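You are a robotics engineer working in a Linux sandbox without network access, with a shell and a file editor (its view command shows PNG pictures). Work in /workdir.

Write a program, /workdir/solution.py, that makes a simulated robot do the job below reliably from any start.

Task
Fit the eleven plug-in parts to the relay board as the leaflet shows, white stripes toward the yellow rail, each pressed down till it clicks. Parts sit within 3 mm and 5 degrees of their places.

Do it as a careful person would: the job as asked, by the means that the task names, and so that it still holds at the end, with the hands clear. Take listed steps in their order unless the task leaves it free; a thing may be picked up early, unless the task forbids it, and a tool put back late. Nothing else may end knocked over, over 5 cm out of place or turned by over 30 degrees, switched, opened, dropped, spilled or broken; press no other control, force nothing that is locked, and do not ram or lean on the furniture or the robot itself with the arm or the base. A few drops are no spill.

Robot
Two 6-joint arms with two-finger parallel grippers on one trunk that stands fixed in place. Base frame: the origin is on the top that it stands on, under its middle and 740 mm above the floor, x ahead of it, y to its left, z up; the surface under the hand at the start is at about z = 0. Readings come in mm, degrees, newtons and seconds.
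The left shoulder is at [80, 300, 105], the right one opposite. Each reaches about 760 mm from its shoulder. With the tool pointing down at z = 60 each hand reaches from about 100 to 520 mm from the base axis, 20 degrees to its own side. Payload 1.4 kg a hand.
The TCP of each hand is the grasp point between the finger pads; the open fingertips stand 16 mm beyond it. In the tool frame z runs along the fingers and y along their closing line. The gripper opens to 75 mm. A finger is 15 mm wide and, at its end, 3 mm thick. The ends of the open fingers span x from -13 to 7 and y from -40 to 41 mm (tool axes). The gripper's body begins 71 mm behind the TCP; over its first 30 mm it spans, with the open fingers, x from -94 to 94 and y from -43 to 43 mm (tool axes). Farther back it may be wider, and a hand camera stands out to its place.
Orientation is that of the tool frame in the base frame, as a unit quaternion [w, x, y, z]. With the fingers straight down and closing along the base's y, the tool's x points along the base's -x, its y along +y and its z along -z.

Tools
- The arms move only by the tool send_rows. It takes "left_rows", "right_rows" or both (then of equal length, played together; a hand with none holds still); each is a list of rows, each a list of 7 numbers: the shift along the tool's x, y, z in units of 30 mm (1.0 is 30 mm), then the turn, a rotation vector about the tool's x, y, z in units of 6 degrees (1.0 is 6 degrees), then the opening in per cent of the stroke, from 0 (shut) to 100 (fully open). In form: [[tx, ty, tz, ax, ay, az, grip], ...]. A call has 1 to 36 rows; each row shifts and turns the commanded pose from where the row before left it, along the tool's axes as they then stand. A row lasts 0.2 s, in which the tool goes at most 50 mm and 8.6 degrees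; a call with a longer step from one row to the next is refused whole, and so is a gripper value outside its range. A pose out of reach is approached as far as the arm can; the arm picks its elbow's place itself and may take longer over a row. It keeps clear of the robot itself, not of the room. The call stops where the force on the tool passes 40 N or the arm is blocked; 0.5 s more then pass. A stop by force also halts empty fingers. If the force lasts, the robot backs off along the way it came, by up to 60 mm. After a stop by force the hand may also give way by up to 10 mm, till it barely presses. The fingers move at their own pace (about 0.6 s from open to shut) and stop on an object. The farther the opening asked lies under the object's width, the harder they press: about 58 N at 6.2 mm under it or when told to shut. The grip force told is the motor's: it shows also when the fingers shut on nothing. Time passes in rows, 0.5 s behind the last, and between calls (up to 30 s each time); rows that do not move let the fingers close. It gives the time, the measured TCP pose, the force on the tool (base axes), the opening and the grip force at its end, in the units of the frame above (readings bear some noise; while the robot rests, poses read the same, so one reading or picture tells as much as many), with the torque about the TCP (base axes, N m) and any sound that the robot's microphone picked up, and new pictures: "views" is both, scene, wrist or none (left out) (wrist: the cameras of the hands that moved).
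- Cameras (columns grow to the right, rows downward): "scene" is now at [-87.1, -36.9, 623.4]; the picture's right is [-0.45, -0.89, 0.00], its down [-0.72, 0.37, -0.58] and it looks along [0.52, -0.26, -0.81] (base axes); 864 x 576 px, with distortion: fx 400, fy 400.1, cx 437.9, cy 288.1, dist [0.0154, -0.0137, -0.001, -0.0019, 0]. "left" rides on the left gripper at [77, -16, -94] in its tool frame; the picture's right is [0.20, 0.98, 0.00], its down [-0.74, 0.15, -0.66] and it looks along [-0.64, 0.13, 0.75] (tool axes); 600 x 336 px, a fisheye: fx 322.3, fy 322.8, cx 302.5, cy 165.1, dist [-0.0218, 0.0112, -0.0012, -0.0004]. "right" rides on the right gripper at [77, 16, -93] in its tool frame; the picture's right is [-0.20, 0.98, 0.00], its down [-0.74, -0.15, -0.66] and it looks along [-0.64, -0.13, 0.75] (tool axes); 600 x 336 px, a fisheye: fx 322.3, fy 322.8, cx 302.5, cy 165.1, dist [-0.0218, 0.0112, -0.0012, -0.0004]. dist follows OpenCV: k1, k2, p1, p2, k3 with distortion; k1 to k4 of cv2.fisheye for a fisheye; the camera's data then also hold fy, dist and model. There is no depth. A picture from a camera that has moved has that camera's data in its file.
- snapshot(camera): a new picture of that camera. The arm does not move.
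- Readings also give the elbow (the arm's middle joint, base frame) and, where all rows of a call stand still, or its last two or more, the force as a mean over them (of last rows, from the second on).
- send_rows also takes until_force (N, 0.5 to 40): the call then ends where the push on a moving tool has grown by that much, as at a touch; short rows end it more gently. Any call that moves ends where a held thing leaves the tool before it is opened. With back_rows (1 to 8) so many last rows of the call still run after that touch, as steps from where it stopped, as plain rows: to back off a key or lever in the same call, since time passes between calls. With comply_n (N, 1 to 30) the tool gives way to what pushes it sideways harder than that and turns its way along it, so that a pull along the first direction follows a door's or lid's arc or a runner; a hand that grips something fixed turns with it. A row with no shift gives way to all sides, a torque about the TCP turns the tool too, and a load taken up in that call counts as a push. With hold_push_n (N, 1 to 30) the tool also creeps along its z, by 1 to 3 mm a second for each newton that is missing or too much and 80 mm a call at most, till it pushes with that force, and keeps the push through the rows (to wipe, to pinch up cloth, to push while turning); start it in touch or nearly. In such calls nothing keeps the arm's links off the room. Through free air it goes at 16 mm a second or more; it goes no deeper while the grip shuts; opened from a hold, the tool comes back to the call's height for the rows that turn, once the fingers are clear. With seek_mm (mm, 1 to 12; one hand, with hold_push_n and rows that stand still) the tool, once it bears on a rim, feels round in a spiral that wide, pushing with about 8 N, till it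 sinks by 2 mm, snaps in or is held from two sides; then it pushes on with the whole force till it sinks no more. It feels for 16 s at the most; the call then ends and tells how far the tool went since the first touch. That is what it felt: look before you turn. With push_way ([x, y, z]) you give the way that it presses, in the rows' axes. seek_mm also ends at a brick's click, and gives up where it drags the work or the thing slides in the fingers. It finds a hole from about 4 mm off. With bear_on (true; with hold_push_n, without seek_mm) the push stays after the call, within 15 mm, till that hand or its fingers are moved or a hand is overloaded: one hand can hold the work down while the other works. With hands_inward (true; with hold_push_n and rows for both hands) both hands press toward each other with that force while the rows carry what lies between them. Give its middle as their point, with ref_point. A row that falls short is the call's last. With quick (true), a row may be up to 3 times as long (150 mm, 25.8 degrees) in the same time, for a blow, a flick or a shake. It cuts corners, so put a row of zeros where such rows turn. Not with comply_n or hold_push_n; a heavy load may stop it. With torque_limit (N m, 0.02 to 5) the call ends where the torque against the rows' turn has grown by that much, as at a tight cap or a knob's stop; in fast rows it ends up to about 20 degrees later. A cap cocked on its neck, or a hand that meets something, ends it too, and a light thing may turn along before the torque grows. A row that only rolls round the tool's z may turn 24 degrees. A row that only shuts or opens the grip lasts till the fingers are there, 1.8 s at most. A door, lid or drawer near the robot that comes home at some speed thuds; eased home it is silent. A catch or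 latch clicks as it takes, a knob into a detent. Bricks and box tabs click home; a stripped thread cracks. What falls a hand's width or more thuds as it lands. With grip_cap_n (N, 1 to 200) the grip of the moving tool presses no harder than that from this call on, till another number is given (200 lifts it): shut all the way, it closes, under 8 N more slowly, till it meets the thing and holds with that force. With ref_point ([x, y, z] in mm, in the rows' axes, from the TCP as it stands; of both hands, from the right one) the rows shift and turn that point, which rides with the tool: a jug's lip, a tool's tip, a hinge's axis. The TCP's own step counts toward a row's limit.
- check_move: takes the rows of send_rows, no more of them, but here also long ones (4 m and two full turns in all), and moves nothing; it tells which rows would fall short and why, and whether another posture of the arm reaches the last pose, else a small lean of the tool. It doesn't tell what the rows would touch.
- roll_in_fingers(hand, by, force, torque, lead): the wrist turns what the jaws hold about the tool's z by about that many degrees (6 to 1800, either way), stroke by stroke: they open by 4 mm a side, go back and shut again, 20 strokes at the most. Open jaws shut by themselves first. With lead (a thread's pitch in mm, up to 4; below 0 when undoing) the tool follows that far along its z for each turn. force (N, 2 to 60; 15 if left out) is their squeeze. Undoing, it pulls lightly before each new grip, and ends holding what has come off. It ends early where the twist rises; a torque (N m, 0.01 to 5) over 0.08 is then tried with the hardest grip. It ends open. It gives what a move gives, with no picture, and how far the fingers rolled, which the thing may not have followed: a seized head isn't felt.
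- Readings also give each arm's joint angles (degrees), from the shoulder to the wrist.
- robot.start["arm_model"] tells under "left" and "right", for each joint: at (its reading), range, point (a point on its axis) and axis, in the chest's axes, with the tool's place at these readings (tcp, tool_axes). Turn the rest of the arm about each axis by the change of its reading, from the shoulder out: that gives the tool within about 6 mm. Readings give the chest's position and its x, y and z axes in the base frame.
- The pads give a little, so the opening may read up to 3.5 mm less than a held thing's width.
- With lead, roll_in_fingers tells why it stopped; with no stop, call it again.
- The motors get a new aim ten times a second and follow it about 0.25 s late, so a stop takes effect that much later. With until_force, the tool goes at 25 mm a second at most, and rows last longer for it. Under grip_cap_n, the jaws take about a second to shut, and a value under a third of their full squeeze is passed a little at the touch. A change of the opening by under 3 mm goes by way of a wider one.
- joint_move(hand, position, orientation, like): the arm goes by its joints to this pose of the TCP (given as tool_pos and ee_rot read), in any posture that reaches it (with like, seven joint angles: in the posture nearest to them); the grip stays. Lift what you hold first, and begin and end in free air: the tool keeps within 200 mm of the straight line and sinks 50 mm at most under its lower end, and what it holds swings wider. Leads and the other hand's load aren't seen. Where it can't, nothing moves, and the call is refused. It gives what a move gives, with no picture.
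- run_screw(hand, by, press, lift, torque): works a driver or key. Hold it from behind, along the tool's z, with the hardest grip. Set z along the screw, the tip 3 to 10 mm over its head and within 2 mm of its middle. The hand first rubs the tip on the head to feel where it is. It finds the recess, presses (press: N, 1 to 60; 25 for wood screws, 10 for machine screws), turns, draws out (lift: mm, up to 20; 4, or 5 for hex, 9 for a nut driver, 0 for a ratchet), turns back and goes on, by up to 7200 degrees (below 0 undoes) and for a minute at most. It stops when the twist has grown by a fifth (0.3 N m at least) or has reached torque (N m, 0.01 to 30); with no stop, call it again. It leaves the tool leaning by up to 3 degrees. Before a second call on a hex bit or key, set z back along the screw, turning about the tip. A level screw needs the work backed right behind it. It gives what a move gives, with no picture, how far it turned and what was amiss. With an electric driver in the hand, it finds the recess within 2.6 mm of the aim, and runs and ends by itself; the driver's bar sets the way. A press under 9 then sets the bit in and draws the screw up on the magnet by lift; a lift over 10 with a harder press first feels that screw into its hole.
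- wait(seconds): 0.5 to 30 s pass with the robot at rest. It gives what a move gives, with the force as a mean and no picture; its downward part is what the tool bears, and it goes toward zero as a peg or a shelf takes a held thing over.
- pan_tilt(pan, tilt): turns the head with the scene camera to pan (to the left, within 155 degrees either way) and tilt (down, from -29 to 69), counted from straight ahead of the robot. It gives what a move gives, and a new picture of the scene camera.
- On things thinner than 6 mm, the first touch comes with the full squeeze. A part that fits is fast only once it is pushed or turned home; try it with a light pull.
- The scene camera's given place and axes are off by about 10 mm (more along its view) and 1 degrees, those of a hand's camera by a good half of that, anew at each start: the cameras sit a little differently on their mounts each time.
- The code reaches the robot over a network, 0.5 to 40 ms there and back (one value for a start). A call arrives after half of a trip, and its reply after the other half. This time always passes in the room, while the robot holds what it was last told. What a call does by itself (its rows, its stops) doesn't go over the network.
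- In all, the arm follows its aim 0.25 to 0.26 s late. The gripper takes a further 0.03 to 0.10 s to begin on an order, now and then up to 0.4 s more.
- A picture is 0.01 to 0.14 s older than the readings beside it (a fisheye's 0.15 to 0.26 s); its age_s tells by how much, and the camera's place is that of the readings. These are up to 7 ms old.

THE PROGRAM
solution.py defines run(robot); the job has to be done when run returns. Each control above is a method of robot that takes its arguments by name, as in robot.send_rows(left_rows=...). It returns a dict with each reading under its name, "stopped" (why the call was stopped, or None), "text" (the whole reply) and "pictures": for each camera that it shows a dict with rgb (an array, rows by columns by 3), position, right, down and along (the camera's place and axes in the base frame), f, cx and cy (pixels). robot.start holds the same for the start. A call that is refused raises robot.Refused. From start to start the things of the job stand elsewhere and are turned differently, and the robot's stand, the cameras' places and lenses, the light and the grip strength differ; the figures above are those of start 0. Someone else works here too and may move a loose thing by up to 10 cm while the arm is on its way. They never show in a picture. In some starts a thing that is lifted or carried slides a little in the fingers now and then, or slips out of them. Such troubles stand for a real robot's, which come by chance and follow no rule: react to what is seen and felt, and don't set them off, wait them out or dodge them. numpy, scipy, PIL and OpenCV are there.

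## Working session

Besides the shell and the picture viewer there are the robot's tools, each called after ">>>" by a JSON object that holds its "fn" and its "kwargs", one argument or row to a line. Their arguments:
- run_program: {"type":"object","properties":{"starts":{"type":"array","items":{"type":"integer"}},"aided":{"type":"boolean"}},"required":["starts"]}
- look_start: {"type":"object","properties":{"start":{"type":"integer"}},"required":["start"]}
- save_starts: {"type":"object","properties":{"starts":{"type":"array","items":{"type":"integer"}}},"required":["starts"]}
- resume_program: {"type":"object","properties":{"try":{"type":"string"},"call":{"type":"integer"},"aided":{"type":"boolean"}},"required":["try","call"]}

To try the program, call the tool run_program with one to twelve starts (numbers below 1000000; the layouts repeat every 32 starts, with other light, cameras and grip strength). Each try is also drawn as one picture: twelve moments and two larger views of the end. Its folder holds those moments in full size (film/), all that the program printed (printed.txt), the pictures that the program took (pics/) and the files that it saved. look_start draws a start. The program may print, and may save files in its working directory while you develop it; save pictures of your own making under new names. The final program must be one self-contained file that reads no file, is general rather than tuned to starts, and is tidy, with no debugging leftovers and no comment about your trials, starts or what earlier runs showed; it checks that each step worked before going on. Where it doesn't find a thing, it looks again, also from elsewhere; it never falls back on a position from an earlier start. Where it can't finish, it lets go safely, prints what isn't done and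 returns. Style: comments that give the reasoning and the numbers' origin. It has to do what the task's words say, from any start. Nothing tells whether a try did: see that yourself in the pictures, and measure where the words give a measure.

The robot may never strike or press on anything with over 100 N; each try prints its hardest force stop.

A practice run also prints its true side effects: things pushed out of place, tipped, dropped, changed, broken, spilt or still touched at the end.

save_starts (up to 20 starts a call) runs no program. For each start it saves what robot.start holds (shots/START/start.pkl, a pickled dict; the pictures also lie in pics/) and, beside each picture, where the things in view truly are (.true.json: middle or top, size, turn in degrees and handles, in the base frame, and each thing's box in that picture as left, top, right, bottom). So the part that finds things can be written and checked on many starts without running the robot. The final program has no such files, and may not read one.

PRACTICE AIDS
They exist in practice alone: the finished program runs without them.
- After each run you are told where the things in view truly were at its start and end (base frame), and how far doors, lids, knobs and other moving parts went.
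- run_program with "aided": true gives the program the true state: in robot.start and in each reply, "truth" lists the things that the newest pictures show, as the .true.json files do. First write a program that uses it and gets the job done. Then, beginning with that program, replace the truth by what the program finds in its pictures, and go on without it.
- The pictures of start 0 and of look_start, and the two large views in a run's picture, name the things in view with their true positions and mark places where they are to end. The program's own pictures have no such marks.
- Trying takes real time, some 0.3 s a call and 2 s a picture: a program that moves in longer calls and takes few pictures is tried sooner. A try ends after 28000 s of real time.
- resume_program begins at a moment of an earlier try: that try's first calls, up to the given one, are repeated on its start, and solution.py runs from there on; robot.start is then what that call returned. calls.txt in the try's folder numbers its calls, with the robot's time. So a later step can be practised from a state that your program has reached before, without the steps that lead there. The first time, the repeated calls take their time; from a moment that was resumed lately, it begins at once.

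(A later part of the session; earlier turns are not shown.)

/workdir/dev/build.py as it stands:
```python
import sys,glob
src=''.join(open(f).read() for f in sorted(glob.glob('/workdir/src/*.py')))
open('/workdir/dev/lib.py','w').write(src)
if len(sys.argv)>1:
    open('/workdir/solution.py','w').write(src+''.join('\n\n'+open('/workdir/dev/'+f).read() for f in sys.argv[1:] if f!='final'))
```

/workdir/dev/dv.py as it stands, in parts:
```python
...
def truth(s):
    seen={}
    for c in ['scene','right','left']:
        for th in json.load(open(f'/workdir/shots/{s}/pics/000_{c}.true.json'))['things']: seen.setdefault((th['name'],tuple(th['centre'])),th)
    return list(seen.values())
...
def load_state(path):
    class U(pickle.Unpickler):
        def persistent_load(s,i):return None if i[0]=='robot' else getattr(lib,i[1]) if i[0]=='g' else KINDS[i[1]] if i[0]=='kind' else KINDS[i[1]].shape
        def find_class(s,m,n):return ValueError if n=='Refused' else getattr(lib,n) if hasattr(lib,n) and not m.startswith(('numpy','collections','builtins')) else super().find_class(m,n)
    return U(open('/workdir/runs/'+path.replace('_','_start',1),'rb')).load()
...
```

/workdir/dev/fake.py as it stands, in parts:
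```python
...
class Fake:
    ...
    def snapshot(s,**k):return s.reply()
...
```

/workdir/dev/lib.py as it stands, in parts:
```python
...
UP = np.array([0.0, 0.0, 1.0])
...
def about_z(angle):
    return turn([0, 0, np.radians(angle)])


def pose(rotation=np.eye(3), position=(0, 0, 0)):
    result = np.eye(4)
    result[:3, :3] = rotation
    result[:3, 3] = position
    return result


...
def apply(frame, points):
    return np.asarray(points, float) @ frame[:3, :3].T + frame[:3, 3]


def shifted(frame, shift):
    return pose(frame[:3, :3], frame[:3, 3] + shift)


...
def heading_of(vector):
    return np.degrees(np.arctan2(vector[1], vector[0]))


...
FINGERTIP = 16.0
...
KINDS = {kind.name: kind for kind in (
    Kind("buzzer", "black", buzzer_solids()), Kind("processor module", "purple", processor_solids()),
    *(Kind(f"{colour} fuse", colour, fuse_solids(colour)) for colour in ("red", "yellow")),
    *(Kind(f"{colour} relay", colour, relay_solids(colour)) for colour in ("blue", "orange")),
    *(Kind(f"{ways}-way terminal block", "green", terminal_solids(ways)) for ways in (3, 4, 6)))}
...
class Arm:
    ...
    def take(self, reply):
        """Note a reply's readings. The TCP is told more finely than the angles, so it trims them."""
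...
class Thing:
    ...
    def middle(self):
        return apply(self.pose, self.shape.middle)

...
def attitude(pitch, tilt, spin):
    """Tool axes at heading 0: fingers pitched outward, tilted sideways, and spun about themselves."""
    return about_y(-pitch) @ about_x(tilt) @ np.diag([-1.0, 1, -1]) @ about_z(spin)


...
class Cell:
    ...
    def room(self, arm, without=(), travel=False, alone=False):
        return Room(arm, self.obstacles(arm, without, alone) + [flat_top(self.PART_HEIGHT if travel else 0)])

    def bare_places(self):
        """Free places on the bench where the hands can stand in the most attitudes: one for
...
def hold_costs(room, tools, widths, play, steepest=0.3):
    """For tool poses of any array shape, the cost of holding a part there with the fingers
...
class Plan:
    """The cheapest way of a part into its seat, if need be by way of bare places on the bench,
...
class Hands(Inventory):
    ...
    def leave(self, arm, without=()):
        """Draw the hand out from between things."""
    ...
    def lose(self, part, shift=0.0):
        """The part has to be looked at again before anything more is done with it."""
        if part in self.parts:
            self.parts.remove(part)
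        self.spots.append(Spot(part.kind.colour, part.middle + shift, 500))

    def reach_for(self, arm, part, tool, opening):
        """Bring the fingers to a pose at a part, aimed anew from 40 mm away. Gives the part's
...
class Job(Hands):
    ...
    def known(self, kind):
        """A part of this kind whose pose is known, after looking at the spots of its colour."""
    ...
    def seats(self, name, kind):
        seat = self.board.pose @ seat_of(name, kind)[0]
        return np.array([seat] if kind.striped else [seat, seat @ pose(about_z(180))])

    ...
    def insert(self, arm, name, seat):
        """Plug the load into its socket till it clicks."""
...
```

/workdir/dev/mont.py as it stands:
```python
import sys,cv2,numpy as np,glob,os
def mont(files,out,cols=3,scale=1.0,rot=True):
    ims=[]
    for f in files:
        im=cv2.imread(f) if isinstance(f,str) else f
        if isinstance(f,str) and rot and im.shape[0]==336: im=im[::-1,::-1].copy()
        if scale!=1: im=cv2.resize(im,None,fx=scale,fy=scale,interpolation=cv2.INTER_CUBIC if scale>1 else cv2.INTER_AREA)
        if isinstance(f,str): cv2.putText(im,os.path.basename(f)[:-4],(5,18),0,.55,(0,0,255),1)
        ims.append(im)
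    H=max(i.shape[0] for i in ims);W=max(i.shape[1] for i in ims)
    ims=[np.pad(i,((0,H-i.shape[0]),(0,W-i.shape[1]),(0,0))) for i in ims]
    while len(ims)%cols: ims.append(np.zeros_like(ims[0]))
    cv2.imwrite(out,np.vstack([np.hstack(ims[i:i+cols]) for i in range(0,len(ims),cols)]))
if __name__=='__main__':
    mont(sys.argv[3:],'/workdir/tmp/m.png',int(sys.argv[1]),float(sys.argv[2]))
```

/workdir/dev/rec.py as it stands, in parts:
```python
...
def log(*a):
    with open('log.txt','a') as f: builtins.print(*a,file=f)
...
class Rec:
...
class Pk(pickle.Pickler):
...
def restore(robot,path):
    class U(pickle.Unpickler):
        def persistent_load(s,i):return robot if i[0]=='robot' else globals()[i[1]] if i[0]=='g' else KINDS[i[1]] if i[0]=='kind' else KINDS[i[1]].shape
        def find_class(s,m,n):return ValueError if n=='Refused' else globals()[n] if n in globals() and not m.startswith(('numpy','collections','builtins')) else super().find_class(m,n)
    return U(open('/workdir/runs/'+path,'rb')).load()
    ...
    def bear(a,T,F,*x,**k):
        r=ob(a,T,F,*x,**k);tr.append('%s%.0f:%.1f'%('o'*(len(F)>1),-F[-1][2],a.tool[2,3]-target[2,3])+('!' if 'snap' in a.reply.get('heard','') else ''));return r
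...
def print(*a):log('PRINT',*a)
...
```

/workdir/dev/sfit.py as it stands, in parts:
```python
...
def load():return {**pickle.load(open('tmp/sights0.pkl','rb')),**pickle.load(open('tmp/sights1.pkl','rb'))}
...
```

View /workdir/tmp/m.png

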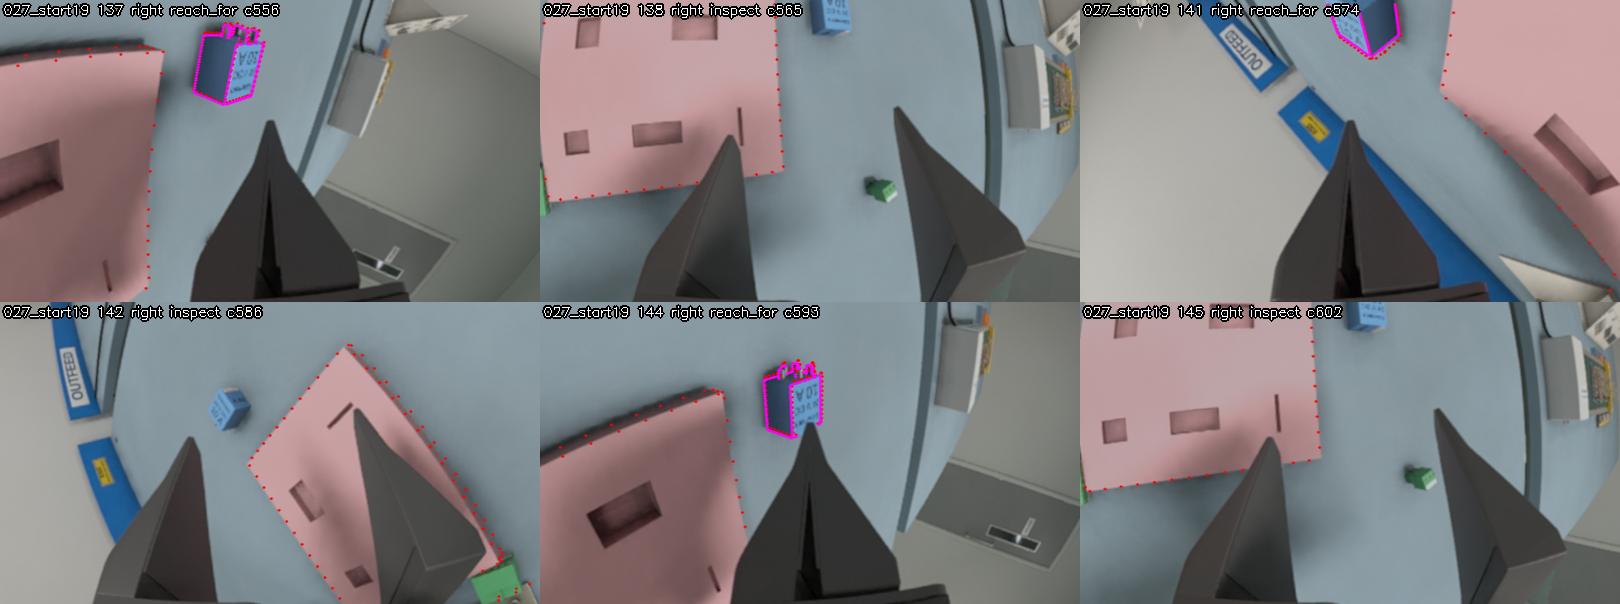

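```bash
cd /workdir; export OMP_NUM_THREADS=1 OPENBLAS_NUM_THREADS=1; ls runs/027_start19/*.pkl; cat > dev/exp_fr.py <<'E'
def run(robot):
    robot=Rec(robot);c,x=restore(robot,'027_start19/state714.pkl');robot.n=714
    for a in c.arms.values():a.take(robot.start)
    arm=c.arms['right']
    def where(name,p,snap=True):
        if snap:robot.snapshot(camera='right')
        t=[t for t in robot.truth if name in t['name'] and np.linalg.norm(p-t['centre'])<70];return (np.array(t[0]['centre']),t[0]['tilt'],t[0]['yaw']) if t else (np.zeros(3),0,0)
    try:
          kn=name='blue relay';part=c.known(KINDS[kn]);home=part.middle.copy();log(home,part.pose)
          for lean,spin,off in ((56,90,0),(56,90,8),(58,90,19),(50,90,0),(50,90,8),(45,90,8)):
            try:
              head=heading_of(part.middle-arm.base);axes=about_z(head)@attitude(lean,0,spin)
              corners=axes@np.array([(x,y,FINGERTIP-1) for x in(-6.6,5.4) for y in(-2.9,2.9)]).T;w=np.exp(-corners[2:]/.7)
              way=-about_z(head+15)[:,0];top=part.middle-off*way;top[2]=apply(part.pose,part.shape.hull)[:,2].max()
              tool=pose(axes,top-(corners*w).sum(1)/w.sum())
              cost=hold_costs(c.room(arm,[part]),tool[None],0.,0,steepest=.1)[0]
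              if cost==np.inf:log('skip',lean,spin,off);continue
              c.reach_for(arm,part,shifted(tool,3*UP),0.0);a=where(name,part.middle);t0=arm.tool
              start=shifted(arm.tool,-3*UP);log('TEST',lean,spin,off,a,'tip',apply(t0,(0,0,16)))
              for s in (0,5,10,15,20):
                arm.bear([shifted(start,q*way) for q in (max(s-2.5,0),s)],[-4*UP+2*way*(s>0)]*2,(0,0,FINGERTIP))
                b=where(name,part.middle,False);log('   ',s,'tip',apply(arm.tool,(0,0,16))-apply(t0,(0,0,16)),'part',b[0]-a[0],b[1:],arm.force)
              c.leave(arm,[part]);b=where(name,part.middle);log('    end',b[0]-a[0],b[1:])
              c.lose(part,(b[0]-a[0])*[1,1,0]);part=c.known(KINDS[kn])
            except Setback as e:log(e);part=c.known(KINDS[kn])
    except Exception:log(traceback.format_exc())
E
python3 dev/build.py rec.py exp_fr.py
```

```text
runs/027_start19/calls.pkl
runs/027_start19/notes.pkl
runs/027_start19/state1026.pkl
runs/027_start19/state1044.pkl
runs/027_start19/state1125.pkl
runs/027_start19/state1144.pkl
runs/027_start19/state117.pkl
runs/027_start19/state1180.pkl
runs/027_start19/state1211.pkl
runs/027_start19/state1232.pkl
runs/027_start19/state138.pkl
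runs/027_start19/state173.pkl
runs/027_start19/state189.pkl
runs/027_start19/state228.pkl
runs/027_start19/state244.pkl
runs/027_start19/state311.pkl
runs/027_start19/state36.pkl
runs/027_start19/state371.pkl
runs/027_start19/state439.pkl
runs/027_start19/state470.pkl
runs/027_start19/state529.pkl
runs/027_start19/state714.pkl
runs/027_start19/state80.pkl
runs/027_start19/state921.pkl
runs/027_start19/state972.pkl
```

>>> {"fn": "resume_program", "kwargs": {
  "try": "027_start19",
  "call": 714,
  "aided": true
}}

```text
start 19: the program ran to its end; ended at 1702 s after 132 calls; force stops 1, the hardest at 40 N; side effects: none; picture: runs/032_start19/film.png
truly, at the start (base frame, mm): blue relay middle [275.0, -176.0, 14.0], turned 147.0 degrees; orange relay middle [397.0, -306.0, 19.0], turned 39.0 degrees; orange relay middle [281.0, 193.0, 19.0], turned 89.0 degrees; blue relay middle [764.0, -434.0, 19.0], turned 116.0 degrees; red fuse middle [160.0, -126.0, 5.0], turned 124.0 degrees; yellow fuse middle [592.0, -606.0, 5.0], turned -105.0 degrees; processor module middle [405.0, -439.0, 13.0], turned -78.0 degrees; plug-in buzzer middle [368.0, -260.0, 16.0], turned 16.0 degrees; three-way terminal block middle [679.0, -587.0, 13.0], turned -26.0 degrees; six-way terminal block middle [517.0, -357.0, 8.0], turned 33.0 degrees; four-way terminal block middle [227.0, -179.0, 13.0], turned -59.0 degrees; kitting block middle [633.0, -385.0, 6.0], turned -45.0 degrees; leaflet middle [615.0, -31.0, 133.0], turned -55.0 degrees; kitting block middle [251.0, -4.0, 6.0], turned -45.0 degrees
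truly, at the end (base frame, mm): blue relay middle [422.0, -95.0, 45.0], turned -45.0 degrees; orange relay middle [458.0, -131.0, 45.0], turned -45.0 degrees; orange relay middle [493.0, -166.0, 45.0], turned -45.0 degrees; blue relay middle [725.0, -462.0, 11.0], turned 37.0 degrees; red fuse middle [385.0, -132.0, 40.0], turned 135.0 degrees; yellow fuse middle [425.0, -172.0, 40.0], turned 135.0 degrees; processor module middle [470.0, -217.0, 39.0], turned -45.0 degrees; plug-in buzzer middle [510.0, -265.0, 41.0], turned -46.0 degrees; three-way terminal block middle [679.0, -587.0, 13.0], turned -26.0 degrees; six-way terminal block middle [509.0, -351.0, 8.0], turned 40.0 degrees; four-way terminal block middle [227.0, -179.0, 13.0], turned -59.0 degrees; kitting block middle [619.0, -386.0, 6.0], turned -50.0 degrees; leaflet middle [615.0, -31.0, 133.0], turned -55.0 degrees
```

```bash
cd /workdir; cat runs/032_start19/log.txt | cut -c1-170
```

```text
inspect 2 blue [ 676.6 -465.4   10.2] -> blue relay [ 739.  -463.1    9.8] yaw -133 tilt 91 | true blue rela [738.0, -464.0, 11.0] 37.0 90
[ 727.9 -452.7   10.2] [[  -0.    -0.7   -0.7  741.9]
 [  -0.     0.7   -0.7 -439.7]
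 [   1.     0.    -0.    10.5]
 [   0.     0.     0.     1. ]]
  recheck 3 [ 0.  -1.6 -0.7 -0.8  0.3  0.4] 0.83/0.72/1228 blue relay [ 739.  -464.7    9.1] yaw 167 tilt 90 | true blue rela [738.0, -464.0, 11.0] 37.0 90
TEST 56 90 0 (array([ 738., -464.,   11.]), 90, 37.0) tip [ 730.8 -454.8   25. ]
    0 tip [-1.  -1.2 -5.2] part [ 0.  0. -1.] (90, 25.0) [-2.3  1.2  4.1]
    5 tip [-3.7 -1.3 -5.4] part [ 0.  0. -1.] (90, 143.0) [ 5.4 -0.6  5.4]
    10 tip [-9.5 -1.4 -5.8] part [-1.  0. -1.] (90, 155.0) [-0.9  0.2  4.8]
    15 tip [-13.5  -1.5  -5.6] part [-1.  0.  0.] (90, 163.0) [4.9 0.4 4.2]
    20 tip [-20.6  -4.1  -5.4] part [-1.  0.  0.] (90, 177.0) [ 5.5 -1.5  4.8]
    end [-3.  0.  0.] (90, 36.0)
inspect 6 blue [ 724.9 -452.7   10.2] -> blue relay [ 735.9 -463.2    9.9] yaw -137 tilt 91 | true blue rela [735.0, -464.0, 11.0] 36.0 90
  recheck 7 [ 0.2 -0.5 -1.2 -0.7  0.3  0.2] 0.85/0.66/1233 blue relay [ 736.1 -463.8    8.7] yaw 160 tilt 90 | true blue rela [735.0, -464.0, 11.0] 36.0 90
TEST 56 90 8 (array([ 735., -464.,   11.]), 90, 36.0) tip [ 735.9 -453.    22.4]
    0 tip [-1.   0.4 -2.4] part [ 0.  0. -1.] (90, 16.0) [ 1.5 -0.5  3.4]
    5 tip [-5.1  0.1 -2.9] part [ 0.  0. -1.] (90, 63.0) [0.6 0.7 2.7]
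    10 tip [-8.8  0.7 -2.7] part [ 0.  0. -1.] (90, 104.0) [ 3.  -0.8  3.8]
    15 tip [-14.4   1.3  -2.8] part [0. 0. 0.] (90, 131.0) [ 2.8 -0.9  3.4]
    20 tip [-19.1   1.5  -2.7] part [0. 1. 0.] (90, 143.0) [ 3.1 -1.2  4.8]
    end [-3.  1.  0.] (90, 37.0)
inspect 10 blue [ 721.9 -451.8   10.3] -> blue relay [ 732.3 -462.7    9.9] yaw -137 tilt 91 | true blue rela [732.0, -463.0, 11.0] 37.0 90
  recheck 11 [-0.1 -1.2 -1.  -0.8  0.5 -0. ] 0.70/0.59/1059 blue relay [ 732.2 -463.9    8.9] yaw 138 tilt 90 | true blue rela [732.0, -463.0, 11.0] 37.0 90
TEST 58 90 19 (array([ 732., -463.,   11.]), 90, 37.0) tip [ 742.4 -453.8   24.9]
    0 tip [-2.1 -0.4 -4.6] part [0. 0. 0.] (90, -7.0) [-2.7  0.5  4.1]
    5 tip [-4.3 -1.1 -6. ] part [-1.  0.  0.] (90, -8.0) [-1.1  0.2  3.3]
    10 tip [-9.7 -0.9 -5.3] part [-1.  0. -1.] (90, 21.0) [3.9 0.3 3. ]
    15 tip [-13.5  -0.6  -5.4] part [-1.  0. -1.] (90, 37.0) [3.8 0.  3.7]
    20 tip [-18.6  -1.   -5.6] part [-1.  0. -1.] (90, 70.0) [ 3.7 -0.2  4.1]
    end [-4.  0.  0.] (90, 37.0)
inspect 13 blue [ 717.2 -452.3   10.3] -> blue relay [ 728.7 -462.2    9.9] yaw -137 tilt 91 | true blue rela [728.0, -463.0, 11.0] 37.0 90
  recheck 14 [ 0.1  0.3 -0.7 -0.4  0.2 -0.5] 0.87/0.72/1322 blue relay [ 728.8 -461.8    9.2] yaw -170 tilt 90 | true blue rela [728.0, -463.0, 11.0] 37.0 90
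TEST 50 90 0 (array([ 728., -463.,   11.]), 90, 37.0) tip [ 719.2 -450.9   22.7]
    0 tip [-1.2  0.5 -2.4] part [ 0.  0. -1.] (90, 83.0) [-0.2 -0.6  3.2]
    5 tip [-7.2  1.4 -3. ] part [ 0.  0. -1.] (90, 131.0) [ 3.4 -0.6  3.6]
    10 tip [-11.3   1.9  -3. ] part [ 0.  0. -1.] (90, 136.0) [ 1.4 -1.2  4. ]
    15 tip [-15.5   1.   -2.8] part [0. 0. 0.] (90, 158.0) [ 5.1 -1.3  4.1]
    20 tip [-20.2   0.4  -3.1] part [0. 0. 0.] (90, 171.0) [ 2.  -0.3  4.3]
    end [-2.  1.  0.] (90, 37.0)
inspect 17 blue [ 715.6 -450.8   10.3] -> blue relay [ 727.3 -462.5    9.8] yaw -140 tilt 91 | true blue rela [726.0, -462.0, 11.0] 37.0 90
  recheck 18 [-0.1  0.5 -0.8 -0.7  0.3 -0. ] 0.77/0.70/1171 blue relay [ 727.2 -462.1    9. ] yaw 169 tilt 90 | true blue rela [726.0, -462.0, 11.0] 37.0 90
TEST 50 90 8 (array([ 726., -462.,   11.]), 90, 37.0) tip [ 727.3 -452.1   25. ]
    0 tip [-1.8 -0.3 -4.3] part [ 0.  0. -1.] (90, 21.0) [-1.1 -0.8  4.7]
    5 tip [-6.1  0.1 -5.2] part [ 0.  0. -1.] (90, 45.0) [ 2.8 -0.3  4. ]
    10 tip [-10.5   0.6  -5.3] part [ 0.  0. -1.] (90, 83.0) [ 2.6 -0.9  4.6]
    15 tip [-15.    0.4  -5.1] part [ 0.  0. -1.] (90, 119.0) [ 4.9 -1.1  3.5]
    20 tip [-19.5   0.7  -5.1] part [ 0.  0. -1.] (90, 136.0) [ 6.2 -2.1  4.5]
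    end [-1.  0.  0.] (90, 37.0)
inspect 22 blue [ 715.2 -452.1   10.2] -> blue relay [ 726.6 -462.5    9.7] yaw -153 tilt 91 | true blue rela [725.0, -462.0, 11.0] 37.0 90
skip 45 90 8
```

```bash
cd /workdir; export OMP_NUM_THREADS=1 OPENBLAS_NUM_THREADS=1; python3 - <<'E'
import sys;sys.path.insert(0,'/workdir/dev')
from dv import *
for run,rng in (('027_start19',range(128,172,2)),('032_start19',range(1,23,2))):
  for n in rng:
    d=pickle.load(open(f'runs/{run}/p/{n}.pkl','rb'))
    print(run,n,d['call'],[(t['name'][:4],t['centre'],t['yaw']) for t in d['truth'] if t['centre'][0]>560 and t['name'][:4] in('kitt','blue')])
E
SC=0.9 python3 dev/see.py 032_19:3,5,6,11,13,22
```

```text
027_start19 128 509 [('blue', [764.0, -434.0, 19.0], 116.0)]
027_start19 130 515 [('blue', [764.0, -434.0, 19.0], 116.0), ('kitt', [633.0, -385.0, 6.0], -45.0)]
027_start19 132 532 [('blue', [764.0, -434.0, 19.0], 116.0), ('kitt', [633.0, -385.0, 6.0], -45.0)]
027_start19 134 538 [('blue', [764.0, -434.0, 19.0], 116.0), ('kitt', [633.0, -385.0, 6.0], -45.0)]
027_start19 136 553 [('blue', [769.0, -441.0, 11.0], -124.0), ('kitt', [629.0, -386.0, 6.0], -46.0)]
027_start19 138 565 [('blue', [764.0, -445.0, 11.0], 46.0), ('kitt', [628.0, -386.0, 6.0], -47.0)]
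027_start19 140 571 [('blue', [764.0, -445.0, 11.0], 46.0), ('kitt', [628.0, -386.0, 6.0], -47.0)]
027_start19 142 586 [('blue', [760.0, -448.0, 11.0], 37.0), ('kitt', [628.0, -386.0, 6.0], -47.0)]
027_start19 144 593 [('blue', [760.0, -448.0, 11.0], 37.0), ('kitt', [628.0, -386.0, 6.0], -47.0)]
027_start19 146 605 [('blue', [758.0, -450.0, 11.0], 44.0), ('kitt', [628.0, -386.0, 6.0], -47.0)]
027_start19 148 611 [('blue', [758.0, -450.0, 11.0], 44.0), ('kitt', [628.0, -386.0, 6.0], -47.0)]
027_start19 150 625 [('blue', [750.0, -456.0, 11.0], 43.0), ('kitt', [628.0, -386.0, 6.0], -47.0)]
027_start19 152 631 [('blue', [750.0, -456.0, 11.0], 43.0), ('kitt', [628.0, -386.0, 6.0], -47.0)]
027_start19 154 643 [('blue', [748.0, -457.0, 11.0], 38.0), ('kitt', [628.0, -386.0, 6.0], -47.0)]
027_start19 156 658 [('blue', [741.0, -461.0, 11.0], 42.0), ('kitt', [628.0, -386.0, 6.0], -47.0)]
027_start19 158 664 [('blue', [741.0, -461.0, 11.0], 42.0), ('kitt', [628.0, -386.0, 6.0], -47.0)]
027_start19 160 680 [('blue', [736.0, -465.0, 11.0], 38.0), ('kitt', [627.0, -388.0, 6.0], -48.0)]
027_start19 162 686 [('blue', [736.0, -465.0, 11.0], 38.0), ('kitt', [627.0, -388.0, 6.0], -48.0)]
027_start19 164 699 [('blue', [737.0, -464.0, 11.0], 38.0), ('kitt', [627.0, -388.0, 6.0], -48.0)]
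027_start19 166 705 [('blue', [737.0, -464.0, 11.0], 38.0), ('kitt', [627.0, -388.0, 6.0], -48.0)]
027_start19 168 720 [('blue', [738.0, -464.0, 11.0], 37.0), ('kitt', [620.0, -386.0, 6.0], -50.0)]
027_start19 170 735 [('blue', [739.0, -463.0, 11.0], 37.0), ('kitt', [620.0, -386.0, 6.0], -50.0)]
032_start19 1 717 [('blue', [738.0, -464.0, 11.0], 37.0), ('kitt', [620.0, -386.0, 6.0], -50.0)]
032_start19 3 723 [('blue', [738.0, -464.0, 11.0], 37.0), ('kitt', [620.0, -386.0, 6.0], -50.0)]
032_start19 5 740 [('blue', [735.0, -464.0, 11.0], 36.0), ('kitt', [620.0, -386.0, 6.0], -50.0)]
032_start19 7 746 [('blue', [735.0, -464.0, 11.0], 36.0), ('kitt', [620.0, -386.0, 6.0], -50.0)]
032_start19 9 768 [('blue', [732.0, -463.0, 11.0], 37.0), ('kitt', [619.0, -386.0, 6.0], -50.0)]
032_start19 11 774 [('blue', [732.0, -463.0, 11.0], 37.0), ('kitt', [619.0, -386.0, 6.0], -50.0)]
032_start19 13 791 [('blue', [728.0, -463.0, 11.0], 37.0), ('kitt', [619.0, -386.0, 6.0], -50.0)]
032_start19 15 812 [('blue', [726.0, -462.0, 11.0], 37.0), ('kitt', [619.0, -386.0, 6.0], -50.0)]
032_start19 17 818 [('blue', [726.0, -462.0, 11.0], 37.0), ('kitt', [619.0, -386.0, 6.0], -50.0)]
032_start19 19 837 [('blue', [725.0, -462.0, 11.0], 37.0), ('kitt', [619.0, -386.0, 6.0], -50.0)]
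032_start19 21 843 [('blue', [725.0, -462.0, 11.0], 37.0), ('kitt', [619.0, -386.0, 6.0], -50.0)]
```

```bash
cd /workdir; awk '/^== F1/,/^== F2/' runs/027_start15/log.txt | cut -c1-175 | head -60; echo; awk '/^== X2/,/^== X3/' runs/027_start19/log.txt | cut -c1-175 | head -60
```

```text
== F1 call 134 pic 34 t 263 cpu 55
calibrated left 5 pic 39 [1. 7. 1. 3. 1.] [11.  16.6 -4.8  0.2 -0.9 -1.5] [ 1.9  0.2  0.3  1.9  0.6 -0.2]
inspect 41 red [126.1 125.4  12. ] -> red fuse [117.  115.8   4.2] yaw -98 tilt 88 | true red fuse [116.0, 117.0, 5.0] 82.0 88
  recheck 42 [0.3 0.6 1.6 0.3 0.1 0.1] 0.94/0.89/930 red fuse [117.2 116.4   5.8] yaw -98 tilt 88 | true red fuse [116.0, 117.0, 5.0] 82.0 88
  picked 166 right rough width 29.5 of 32.0 [-0.   3.7 17.9] [-0.  1. -0.]
  approach 171 short 4.0 [-1.5 -0.9  4.7]
  aside 173 {'topple': False} [ 231.7 -139.1    3.7]
inspect 44 red [ 231.7 -139.1    3.7] -> red fuse [ 223.4 -154.     4.3] yaw 126 tilt 88 | true red fuse [223.0, -154.0, 5.0] -54.0 88
  recheck 45 [ 0.4  0.2  0.5  0.2 -0.3  0. ] 0.93/0.89/914 red fuse [ 223.6 -153.8    4.8] yaw 126 tilt 88 | true red fuse [223.0, -154.0, 5.0] -54.0 88
  picked 186 right rough width 29.8 of 32.0 [ 0.3  3.8 21.9] [ 0.  1. -0.]
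 X 186 45 put_aside no place to put the part 0.93/0.89/914
PRINT setback at F1: no place to put the part
  approach 191 short 3.4 [-1.2 -1.3  3.7]
  aside 193 {} [ 224.5 -134.5    2.5]
inspect 47 red [ 224.5 -134.5    2.5] -> red fuse [ 215.1 -150.8    4.4] yaw -141 tilt 88 | true red fuse [214.0, -151.0, 5.0] 39.0 88
  recheck 48 [-0.2 -0.5  1.  -0.5 -0.3  0.1] 0.86/0.70/822 red fuse [ 214.9 -151.3    5.4] yaw -141 tilt 88 | true red fuse [214.0, -151.0, 5.0] 39.0 88
  picked 208 left rough width 28.5 of 30.0 [ 0.2  2.2 12.2] [0.  1.  0.1]
  approach 212 short 5.6 [-0.4  0.1  7.2]
  aside 214 {'topple': False} [ 169.5 -114.1    6.1]
inspect 50 red [ 169.5 -114.1    6.1] -> red fuse [ 161.6 -129.3    4.4] yaw -171 tilt 88 | true red fuse [161.0, -129.0, 5.0] 9.0 88
  recheck 51 [ 0.2  0.7  0.8  0.6  0.1 -0. ] 0.93/0.78/892 red fuse [ 161.9 -128.6    5.1] yaw -171 tilt 89 | true red fuse [161.0, -129.0, 5.0] 9.0 88
  picked 228 right rough width 29.3 of 32.0 [-0.   3.7 21.9] [ 0.  1. -0.]
 X 228 51 put_aside no place to put the part 0.93/0.78/892
PRINT setback at F1: no place to put the part
  approach 233 short 4.1 [0.6 0.2 4.5]
  aside 235 {} [ 223.8 -135.4    3.5]
inspect 53 red [ 223.8 -135.4    3.5] -> red fuse [ 214.6 -149.9    4.4] yaw 53 tilt 88 | true red fuse [214.0, -150.0, 5.0] 52.0 88
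  recheck 54 [ 0.4 -0.5  0.7  0.3  0.3 -0.6] 0.94/0.88/931 red fuse [ 215.1 -150.4    5. ] yaw 52 tilt 88 | true red fuse [214.0, -150.0, 5.0] 52.0 88
  picked 249 right rough width 28.5 of 30.0 [ 0.  -3.6 15.9] [-0. -1. -0.]
  approach 253 short 5.3 [-1.3 -1.3  5.8]
  aside 255 {'topple': False} [ 231.2 -141.5    4.8]
inspect 56 red [ 231.2 -141.5    4.8] -> red fuse [ 222.8 -157.6    4.4] yaw 83 tilt 88 | true red fuse [222.0, -158.0, 5.0] -97.0 88
  recheck 57 [ 0.4 -0.6  0.3  0.  -0.1 -0.2] 0.93/0.86/938 red fuse [ 223.3 -158.3    4.7] yaw 83 tilt 88 | true red fuse [222.0, -158.0, 5.0] -97.0 88
  picked 273 left rough width 29.7 of 32.0 [ 0.6  3.7 20. ] [-0.  1. -0.]
  approach 279 short 3.3 [ 1.9 -2.4  4.4]
  aside 281 {'topple': True} [ 237.2 -144.4   11.1]
inspect 59 red [ 237.2 -144.4   11.1] -> red fuse [ 220.4 -156.1    4.4] yaw -120 tilt 88 | true red fuse [220.0, -156.0, 5.0] 60.0 88
  recheck 60 [ 0.4  0.4 -0.  -0.2 -0.1 -0.1] 0.92/0.68/864 red fuse [ 220.7 -155.7    4.4] yaw -120 tilt 88 | true red fuse [220.0, -156.0, 5.0] 60.0 88
  picked 295 right rough width 29.3 of 32.0 [ 0.2  3.5 13.9] [ 0.  1. -0.]
  approach 299 short 4.2 [-2.6 -0.2  4.9]
  aside 301 {'topple': False} [ 167.1 -110.1    3.9]
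inspect 62 red [ 167.1 -110.1    3.9] -> red fuse [ 159.3 -127.2    4.4] yaw 60 tilt 88 | true red fuse [159.0, -126.0, 5.0] 60.0 88
  recheck 63 [ 0.2  0.   1.1  0.1 -0.1 -0. ] 0.92/0.72/895 red fuse [ 159.5 -127.2    5.5] yaw 60 tilt 88 | true red fuse [159.0, -126.0, 5.0] 60.0 88
  picked 318 left rough width 29.8 of 32.0 [-0.2 -3.6 17.9] [-0. -1. -0.]
  approach 324 short 3.5 [ 2.3 -3.   5. ]
  aside 326 {'topple': True} [ 238.8 -145.9   11.1]
inspect 65 red [ 238.8 -145.9   11.1] -> red fuse [ 224.5 -156.3    4.4] yaw -122 tilt 88 | true red fuse [224.0, -156.0, 5.0] 58.0 88
inspect 67 green [ 262.3 -205.6   12. ] -> 4-way terminal block [ 258.  -224.9   13.1] yaw -18 tilt 0 | true four-way  [258.0, -225.0, 13.0] -18.0 0
  recheck 68 [-0.2  0.2  0.5 -0.1  0.2  0.1] 0.82/0.76/549 red fuse [ 224.4 -156.1    4.9] yaw -122 tilt 88 | true red fuse [224.0, -156.0, 5.0] 58.0 88
  picked 349 right  width 27.9 of 30.0 [ 0.   0.  19.5] [0.  0.7 0.7]
  load 69 True [ 0.9  0.2  0.2  0.  -1.5 -0.1] 0.69/0.69/318 0.69/0.80/331
  load 70 True [ 0.3 -0.1 -0.4 -0.1  0.3 -0.1] 0.77/0.72/345 0.45/0.28/313
  approach 358 short 6.0 [ 0.6 -4.8  6.7]
  recheck 71 [-1.5 -1.2  0.6  1.  -0.2 -0.3] 0.78/0.73/476 red fuse [ 251.2 -431.7    4.8] yaw 165 tilt 88 | true red fuse [250.0, -431.0, 5.0] -15.0 88
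  set down 362
  recheck 72 [1.  0.2 1.2 0.  0.1 0.3] 0.94/0.79/915 red fuse [ 252.2 -431.5    6. ] yaw 166 tilt 88 | true red fuse [250.0, -431.0, 5.0] -15.0 88
  picked 369 right  width 29.2 of 30.0 [-0.  -1.  19.5] [ 0.   0.8 -0.6]
  load 73 True [-0.6  0.4 -1.2 -0.2  1.   0.4] 0.93/0.74/876 0.94/0.80/892
  load 74 True [ 0.3 -0.  -0.2 -0.3 -1.7  0.3] 0.89/0.86/851 0.72/0.32/738
  load 75 True [ 0.  -0.1  0.1 -0.2 -0.2  0.2] 0.92/0.85/877 0.92/0.75/867

== X2 call 972 pic 220 t 2033 cpu 517
  recheck 221 [ 0.8 -0.1 -0.3  0.1  0.1  0.4] 0.93/0.39/918 6-way terminal block [ 510.  -350.2    6.7] yaw 41 tilt 91 | true six-way t [509.0, -351.0, 8.0] 40.0 90
  picked 983 right rough width 30.3 of 32.0 [ 0.2 -3.5 13.4] [ 0.1 -1.   0.1]
  approach 987 short 4.2 [-1.5 -1.4  5. ]
  aside 989 {'topple': False} [ 139.7 -110.1    7. ]
inspect 225 green [ 139.7 -110.1    7. ] -> 6-way terminal block [ 152.1 -121.2    7.3] yaw 104 tilt 91 | true six-way t [151.0, -121.0, 8.0] 104.0 90
  recheck 226 [-0.4 -0.1 -0.5 -0.1  0.1  0.3] 0.97/0.55/1013 6-way terminal block [ 151.7 -121.3    6.8] yaw 104 tilt 91 | true six-way t [151.0, -121.0, 8.0] 104.0 90
  picked 1010 right  width 29.6 of 30.0 [-0.  -5.  15.4] [-0. -1. -0.]
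  load 227 True [-1.  -0.1  0.4  0.2 -1.6 -0.3] 0.96/0.41/915 0.98/0.47/922
  load 228 True [-0.4 -0.2  0.6 -0.3 -0.4 -0.1] 0.99/0.60/998 0.97/0.67/1018
  approach 1019 short 4.2 [ 0.  -1.7  4.5]
  recheck 229 [-0.5 -0.6 -0.3  0.5 -0.  -0.1] 0.98/0.58/1039 6-way terminal block [ 270.6 -392.8    6.7] yaw 165 tilt 90 | true six-way t [270.0, -392.0, 8.0] 164.0 90
  set down 1023
 X 1026 230 recheck the 6-way terminal block is not where it was 0.51/0.24/497
 X 1026 230 pick the 6-way terminal block is not where it was 0.51/0.24/497
PRINT setback at X2: the 6-way terminal block is not where it was
inspect 235 green [ 257.2 -373.1   12. ] -> 6-way terminal block [ 270.1 -394.6    7. ] yaw 165 tilt 90 | true six-way t [270.0, -392.0, 8.0] 164.0 90
 X 1044 236 recheck the 6-way terminal block is not where it was 0.55/0.25/538
 X 1044 236 pick the 6-way terminal block is not where it was 0.55/0.25/538
PRINT setback at X2: the 6-way terminal block is not where it was
inspect 241 green [ 258.7 -374.6   12. ] -> 6-way terminal block [ 270.2 -393.2    6.4] yaw -16 tilt 99 | true six-way t [270.0, -392.0, 8.0] 164.0 90
  recheck 242 [-0.2  0.1 -2.  -2.   1.7  0.2] 0.93/0.34/880 6-way terminal block [ 269.9 -393.     4.5] yaw -15 tilt 97 | true six-way t [270.0, -392.0, 8.0] 164.0 90
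  picked 1066 right  width 29.5 of 30.0 [-0.  -5.  15.4] [-0. -1. -0.]
  load 243 True [-0.6  0.2 -0.2  0.2 -0.6 -0.2] 0.92/0.35/868 0.85/0.35/870
  load 244 True [-0.1  0.1  0.  -0.1 -0.5  0.2] 0.89/0.35/840 0.91/0.39/883
  approach 1075 short 3.5 [0.3 2.1 3.8]
  recheck 245 [ 0.2  0.9  0.3  0.4 -0.1 -0.1] 0.85/0.33/859 6-way terminal block [ 301.7 -297.2    7.4] yaw -15 tilt 91 | true six-way t [301.0, -296.0, 8.0] 165.0 90
  set down 1079
  recheck 246 [-0.2  1.1  1.   0.   0.1 -0.2] 0.98/0.36/937 6-way terminal block [ 301.5 -296.1    8.5] yaw -15 tilt 91 | true six-way t [301.0, -296.0, 8.0] 165.0 90
  picked 1087 right  width 29.4 of 30.0 [-0.  -1.  19.1] [-0.  -0.8 -0.6]
  load 247 True [-0.4  0.3 -1.1  0.3  0.9  0.2] 0.95/0.67/977 0.91/0.67/978
  load 248 True [ 0.1  0.1 -0.2  0.3 -0.4  0.1] 0.93/0.79/970 0.93/0.62/915
  approach 1098 short 4.8 [3.6 1.6 7.3]
  recheck 249 [ 0.  -0.2  2.3  0.1 -0.1 -0.3] 0.98/0.51/990 6-way terminal block [ 245.1 -448.9    9.3] yaw -61 tilt 91 | true six-way t [245.0, -448.0, 8.0] 119.0 90
  set down 1102
  recheck 250 [ 0.2  0.4  1.   0.1 -0.   0.1] 0.97/0.56/981 6-way terminal block [ 245.3 -448.5   10.3] yaw -61 tilt 91 | true six-way t [245.0, -448.0, 8.0] 119.0 90
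  picked 1109 right  width 29.5 of 30.0 [ 0.   0.  13.2] [-0.  -0.8 -0.6]
  load 251 True [-0.7  0.3  0.   0.1 -0.8  0.1] 0.86/0.73/874 0.87/0.79/872
  load 252 True [-0.8 -0.2  1.7  0.1 -2.   0.1] 0.90/0.82/913 0.85/0.33/784
  approach 1118 short 4.0 [6.6 0.9 5.7]
  recheck 253 [ 0.3 -0.  -0.2  0.   0.5  0.1] 0.88/0.69/972 6-way terminal block [ 308.3 -299.6   12.7] yaw 60 tilt 1 | true six-way t [309.0, -300.0, 13.0] -120.0 180
  set down 1122
 X 1125 254 recheck the 6-way terminal block is not where it was 0.41/0.12/269
 X 1125 254 pick the 6-way terminal block is not where it was 0.41/0.12/269
PRINT setback at X2: the 6-way terminal block is not where it was
inspect 258 green [ 298.6 -290.1   12. ] -> 6-way terminal block [ 309.1 -300.6   12.8] yaw -120 tilt 179 | true six-way t [309.0, -300.0, 13.0] -120.0 180
  recheck 259 [ 0.3  0.6 -0.1 -0.1 -0.2  0.1] 0.98/0.33/750 6-way terminal block [ 309.4 -300.    12.8] yaw -119 tilt 179 | true six-way t [309.0, -300.0, 13.0] -120.0 180
  picked 1144 right rough width 30.0 of 32.0 [ 0.   0.1 22.5] [0. 0. 1.]
 X 1144 259 put_aside no place to put the part 0.98/0.33/750
PRINT setback at X2: no place to put the part
  approach 1149 short 2.8 [-0.9  0.6  3.1]
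  aside 1151 {} [ 138.8 -109.1   10.7]
inspect 263 green [ 138.8 -109.1   10.7] -> 6-way terminal block [ 150.  -121.1   12.9] yaw -134 tilt 179 | true six-way t [150.0, -121.0, 13.0] -135.0 180
  recheck 264 [ 1.3 -1.2  0.3 -0.2 -0.4 -0.6] 0.98/0.45/750 6-way terminal block [ 151.3 -122.3   13.2] yaw -135 tilt 180 | true six-way t [150.0, -121.0, 13.0] -135.0 180
  picked 1173 left rough width 30.5 of 32.0 [ 0.1  1.8 24.1] [-0. -0.  1.]
  approach 1178 short 3.0 [0.4 0.6 4. ]
  aside 1180 {'topple': False} [ 142.6 -108.3   11.7]
== X3 call 1180 pic 264 t 2503 cpu 692
== X2 call 1211 pic 269 t 2547 cpu 696
inspect 273 green [ 142.6 -108.3   11.7] -> 6-way terminal block [ 154.2 -117.5   13.1] yaw -73 tilt 179 | true six-way t [154.0, -118.0, 13.0] -74.0 180
```

```bash
cd /workdir; export OMP_NUM_THREADS=1 OPENBLAS_NUM_THREADS=1; python3 dev/build.py rec.py; ls runs/027_start15/*.pkl | tr '\n' ' '; cat > tmp/e2.py <<'E'
import sys;sys.path.insert(0,'/workdir/dev')
from dv import *
c=load_state('027_15/state228.pkl')[0];k=KINDS['red fuse']
for a in c.arms.values():a.load=None
print([(s.colour,s.middle) for s in c.spots],[(p.kind.name,p.middle) for p in c.parts])
print(c.bare_places())
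P=Plan(c,k,c.seats('F1',k));t=time.time();F,V,O=P.stops;print(time.time()-t,len(F),np.isfinite(V).sum(),[ (a.hand,np.isfinite(P.seating[a]).sum(),np.isfinite(O[a]).sum()) for a in O])
im=np.zeros((*c.bare.shape,3),np.uint8);im[c.bare]=200
im=cv2.resize(im,None,fx=6,fy=6,interpolation=0)
f=lambda p:(int((p[1]+1100)*.6),int((p[0]+100)*.6))
for p in c.bare_places():cv2.circle(im,f(p),6,(0,0,255),-1)
for s in c.spots+c.parts:cv2.circle(im,f(s.middle),12,(255,0,0),2)
for t in truth(15):cv2.circle(im,f(t['centre']),4,(0,160,0),-1)
for a in c.arms.values():cv2.circle(im,f(a.base),25,(0,160,160),2)
cv2.imwrite('tmp/m.png',im[::-1,::-1])
E
python3 tmp/e2.py; cat src/54_spot.py
```

```text
runs/027_start15/calls.pkl runs/027_start15/notes.pkl runs/027_start15/state134.pkl runs/027_start15/state186.pkl runs/027_start15/state228.pkl runs/027_start15/state36.pkl runs/027_start15/state390.pkl runs/027_start15/state492.pkl runs/027_start15/state528.pkl runs/027_start15/state626.pkl runs/027_start15/state680.pkl runs/027_start15/state701.pkl runs/027_start15/state726.pkl runs/027_start15/state73.pkl runs/027_start15/state801.pkl runs/027_start15/state867.pkl runs/027_start15/state922.pkl [('blue', array([ 382.22, -321.22,   12.  ])), ('yellow', array([ 751.52, -447.27,   12.  ])), ('green', array([ 661.95, -211.57,   12.  ])), ('orange', array([401.17,   4.8 ,  12.  ])), ('green', array([ 266.61, -209.89,   12.  ])), ('orange', array([ 113.51, -170.16,   12.  ])), ('blue', array([359.06, -16.97,  12.  ]))] []
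[array([320., 220.,   0.]), array([ 260., -410.,    0.]), array([170., -80.,   0.]), array([ 230., -140.,    0.])]
1.2054245471954346 192 0 [('left', np.int64(22), np.int64(22)), ('right', np.int64(98), np.int64(98))]

# ------------------------------------------------------------------------ spotting parts

PART_COLOURS = ("black", "purple", "red", "yellow", "blue", "orange", "green")


class Spot:
    """A patch of a part's colour that has not yet been looked at closely."""

    def __init__(self, colour, point, area):
        self.colour, self.middle, self.area = colour, point, area

    def block(self):
        return Block(pose(position=self.middle * [1, 1, 0]), (0, 0, -50), (0, 0, 20), 26)


def in_good_view(picture, point, margin):
    """Whether a point is seen steeply and closely enough to tell what lies there."""
    offset = point - picture.eye
    return (picture.shows(picture.project(point), margin) and unit(offset)[2] < -0.45
            and offset @ picture.pose[:3, 2] > 0 and np.linalg.norm(offset) < (380 if picture.fisheye else 1400))


def coloured_patches(picture, bodies, ground):
    """Spots that have a part's size and colour and that none of the known bodies explains."""
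    columns, rows = np.meshgrid(*(np.arange(1, size, 3) for size in picture.size))
    rays = picture.rays(np.dstack([columns, rows])).reshape(-1, 3)
    _, body, material, _ = (a.reshape(*rows.shape, -1) for a in cast([*bodies, *picture.fingers], picture.eye, rays))
    smooth = cv2.GaussianBlur(picture.rgb, (0, 0), 0.7)
    brush = np.ones((5, 5) if picture.fisheye else (3, 3))

    def widened(mask):
        mask = cv2.dilate(mask.astype(np.uint8), brush)
        return cv2.resize(mask, tuple(picture.size), interpolation=cv2.INTER_NEAREST) > 0

    calm = np.maximum(np.maximum(likeness(smooth, "bench"), likeness(smooth, "pink")), widened(body >= 0))
    spots = []
    for colour in PART_COLOURS:
        # The leaflet shows parts of every colour, and the glare on an orange part is yellow.
        alike = [MATERIAL[name] for name in ("paper", "finger", "orange", *LOOKS_LIKE.get(colour, (colour,)))]
        mask = ((likeness(smooth, colour) > 0.5) & ~widened(np.isin(material, alike))).astype(np.uint8)
        mask = cv2.morphologyEx(cv2.morphologyEx(mask, cv2.MORPH_CLOSE, brush), cv2.MORPH_OPEN, brush)
        _, labels, stats, middles = cv2.connectedComponentsWithStats(mask)
        depths = cv2.distanceTransform(mask, cv2.DIST_L2, 3)
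        for label in np.flatnonzero(stats[1:, 4] > 20) + 1:
            point = picture.on_level(middles[label], 12 + ground(picture.on_level(middles[label], 12)))
            scale = np.linalg.norm(point - picture.eye) / picture.focal[0]
            area, patch = stats[label, 4] * scale ** 2, labels == label
            if not (in_good_view(picture, point, 12) and 80 < area < 2600 and stats[label, 2:4].max() * scale < 90):
                continue
            thickness = depths[patch].max() * scale
            around = calm[cv2.dilate(patch.astype(np.uint8), np.ones((11, 11))) > mask].mean()
            # Shadows and the robot are dark too, but thinner or lighter (over 50) than the
            # buzzer, or they run out of the picture.
            inside = picture.shows(np.array([stats[label, :2], stats[label, :2] + stats[label, 2:4]]), 2).all()
            if (thickness > 7.5 and around > 0.55 and np.median(smooth[patch, 1]) < 50 and inside
                    if colour == "black" else thickness > 3.5 and around > 0.2):
                spots.append(Spot(colour, point, area))
    return spots
```

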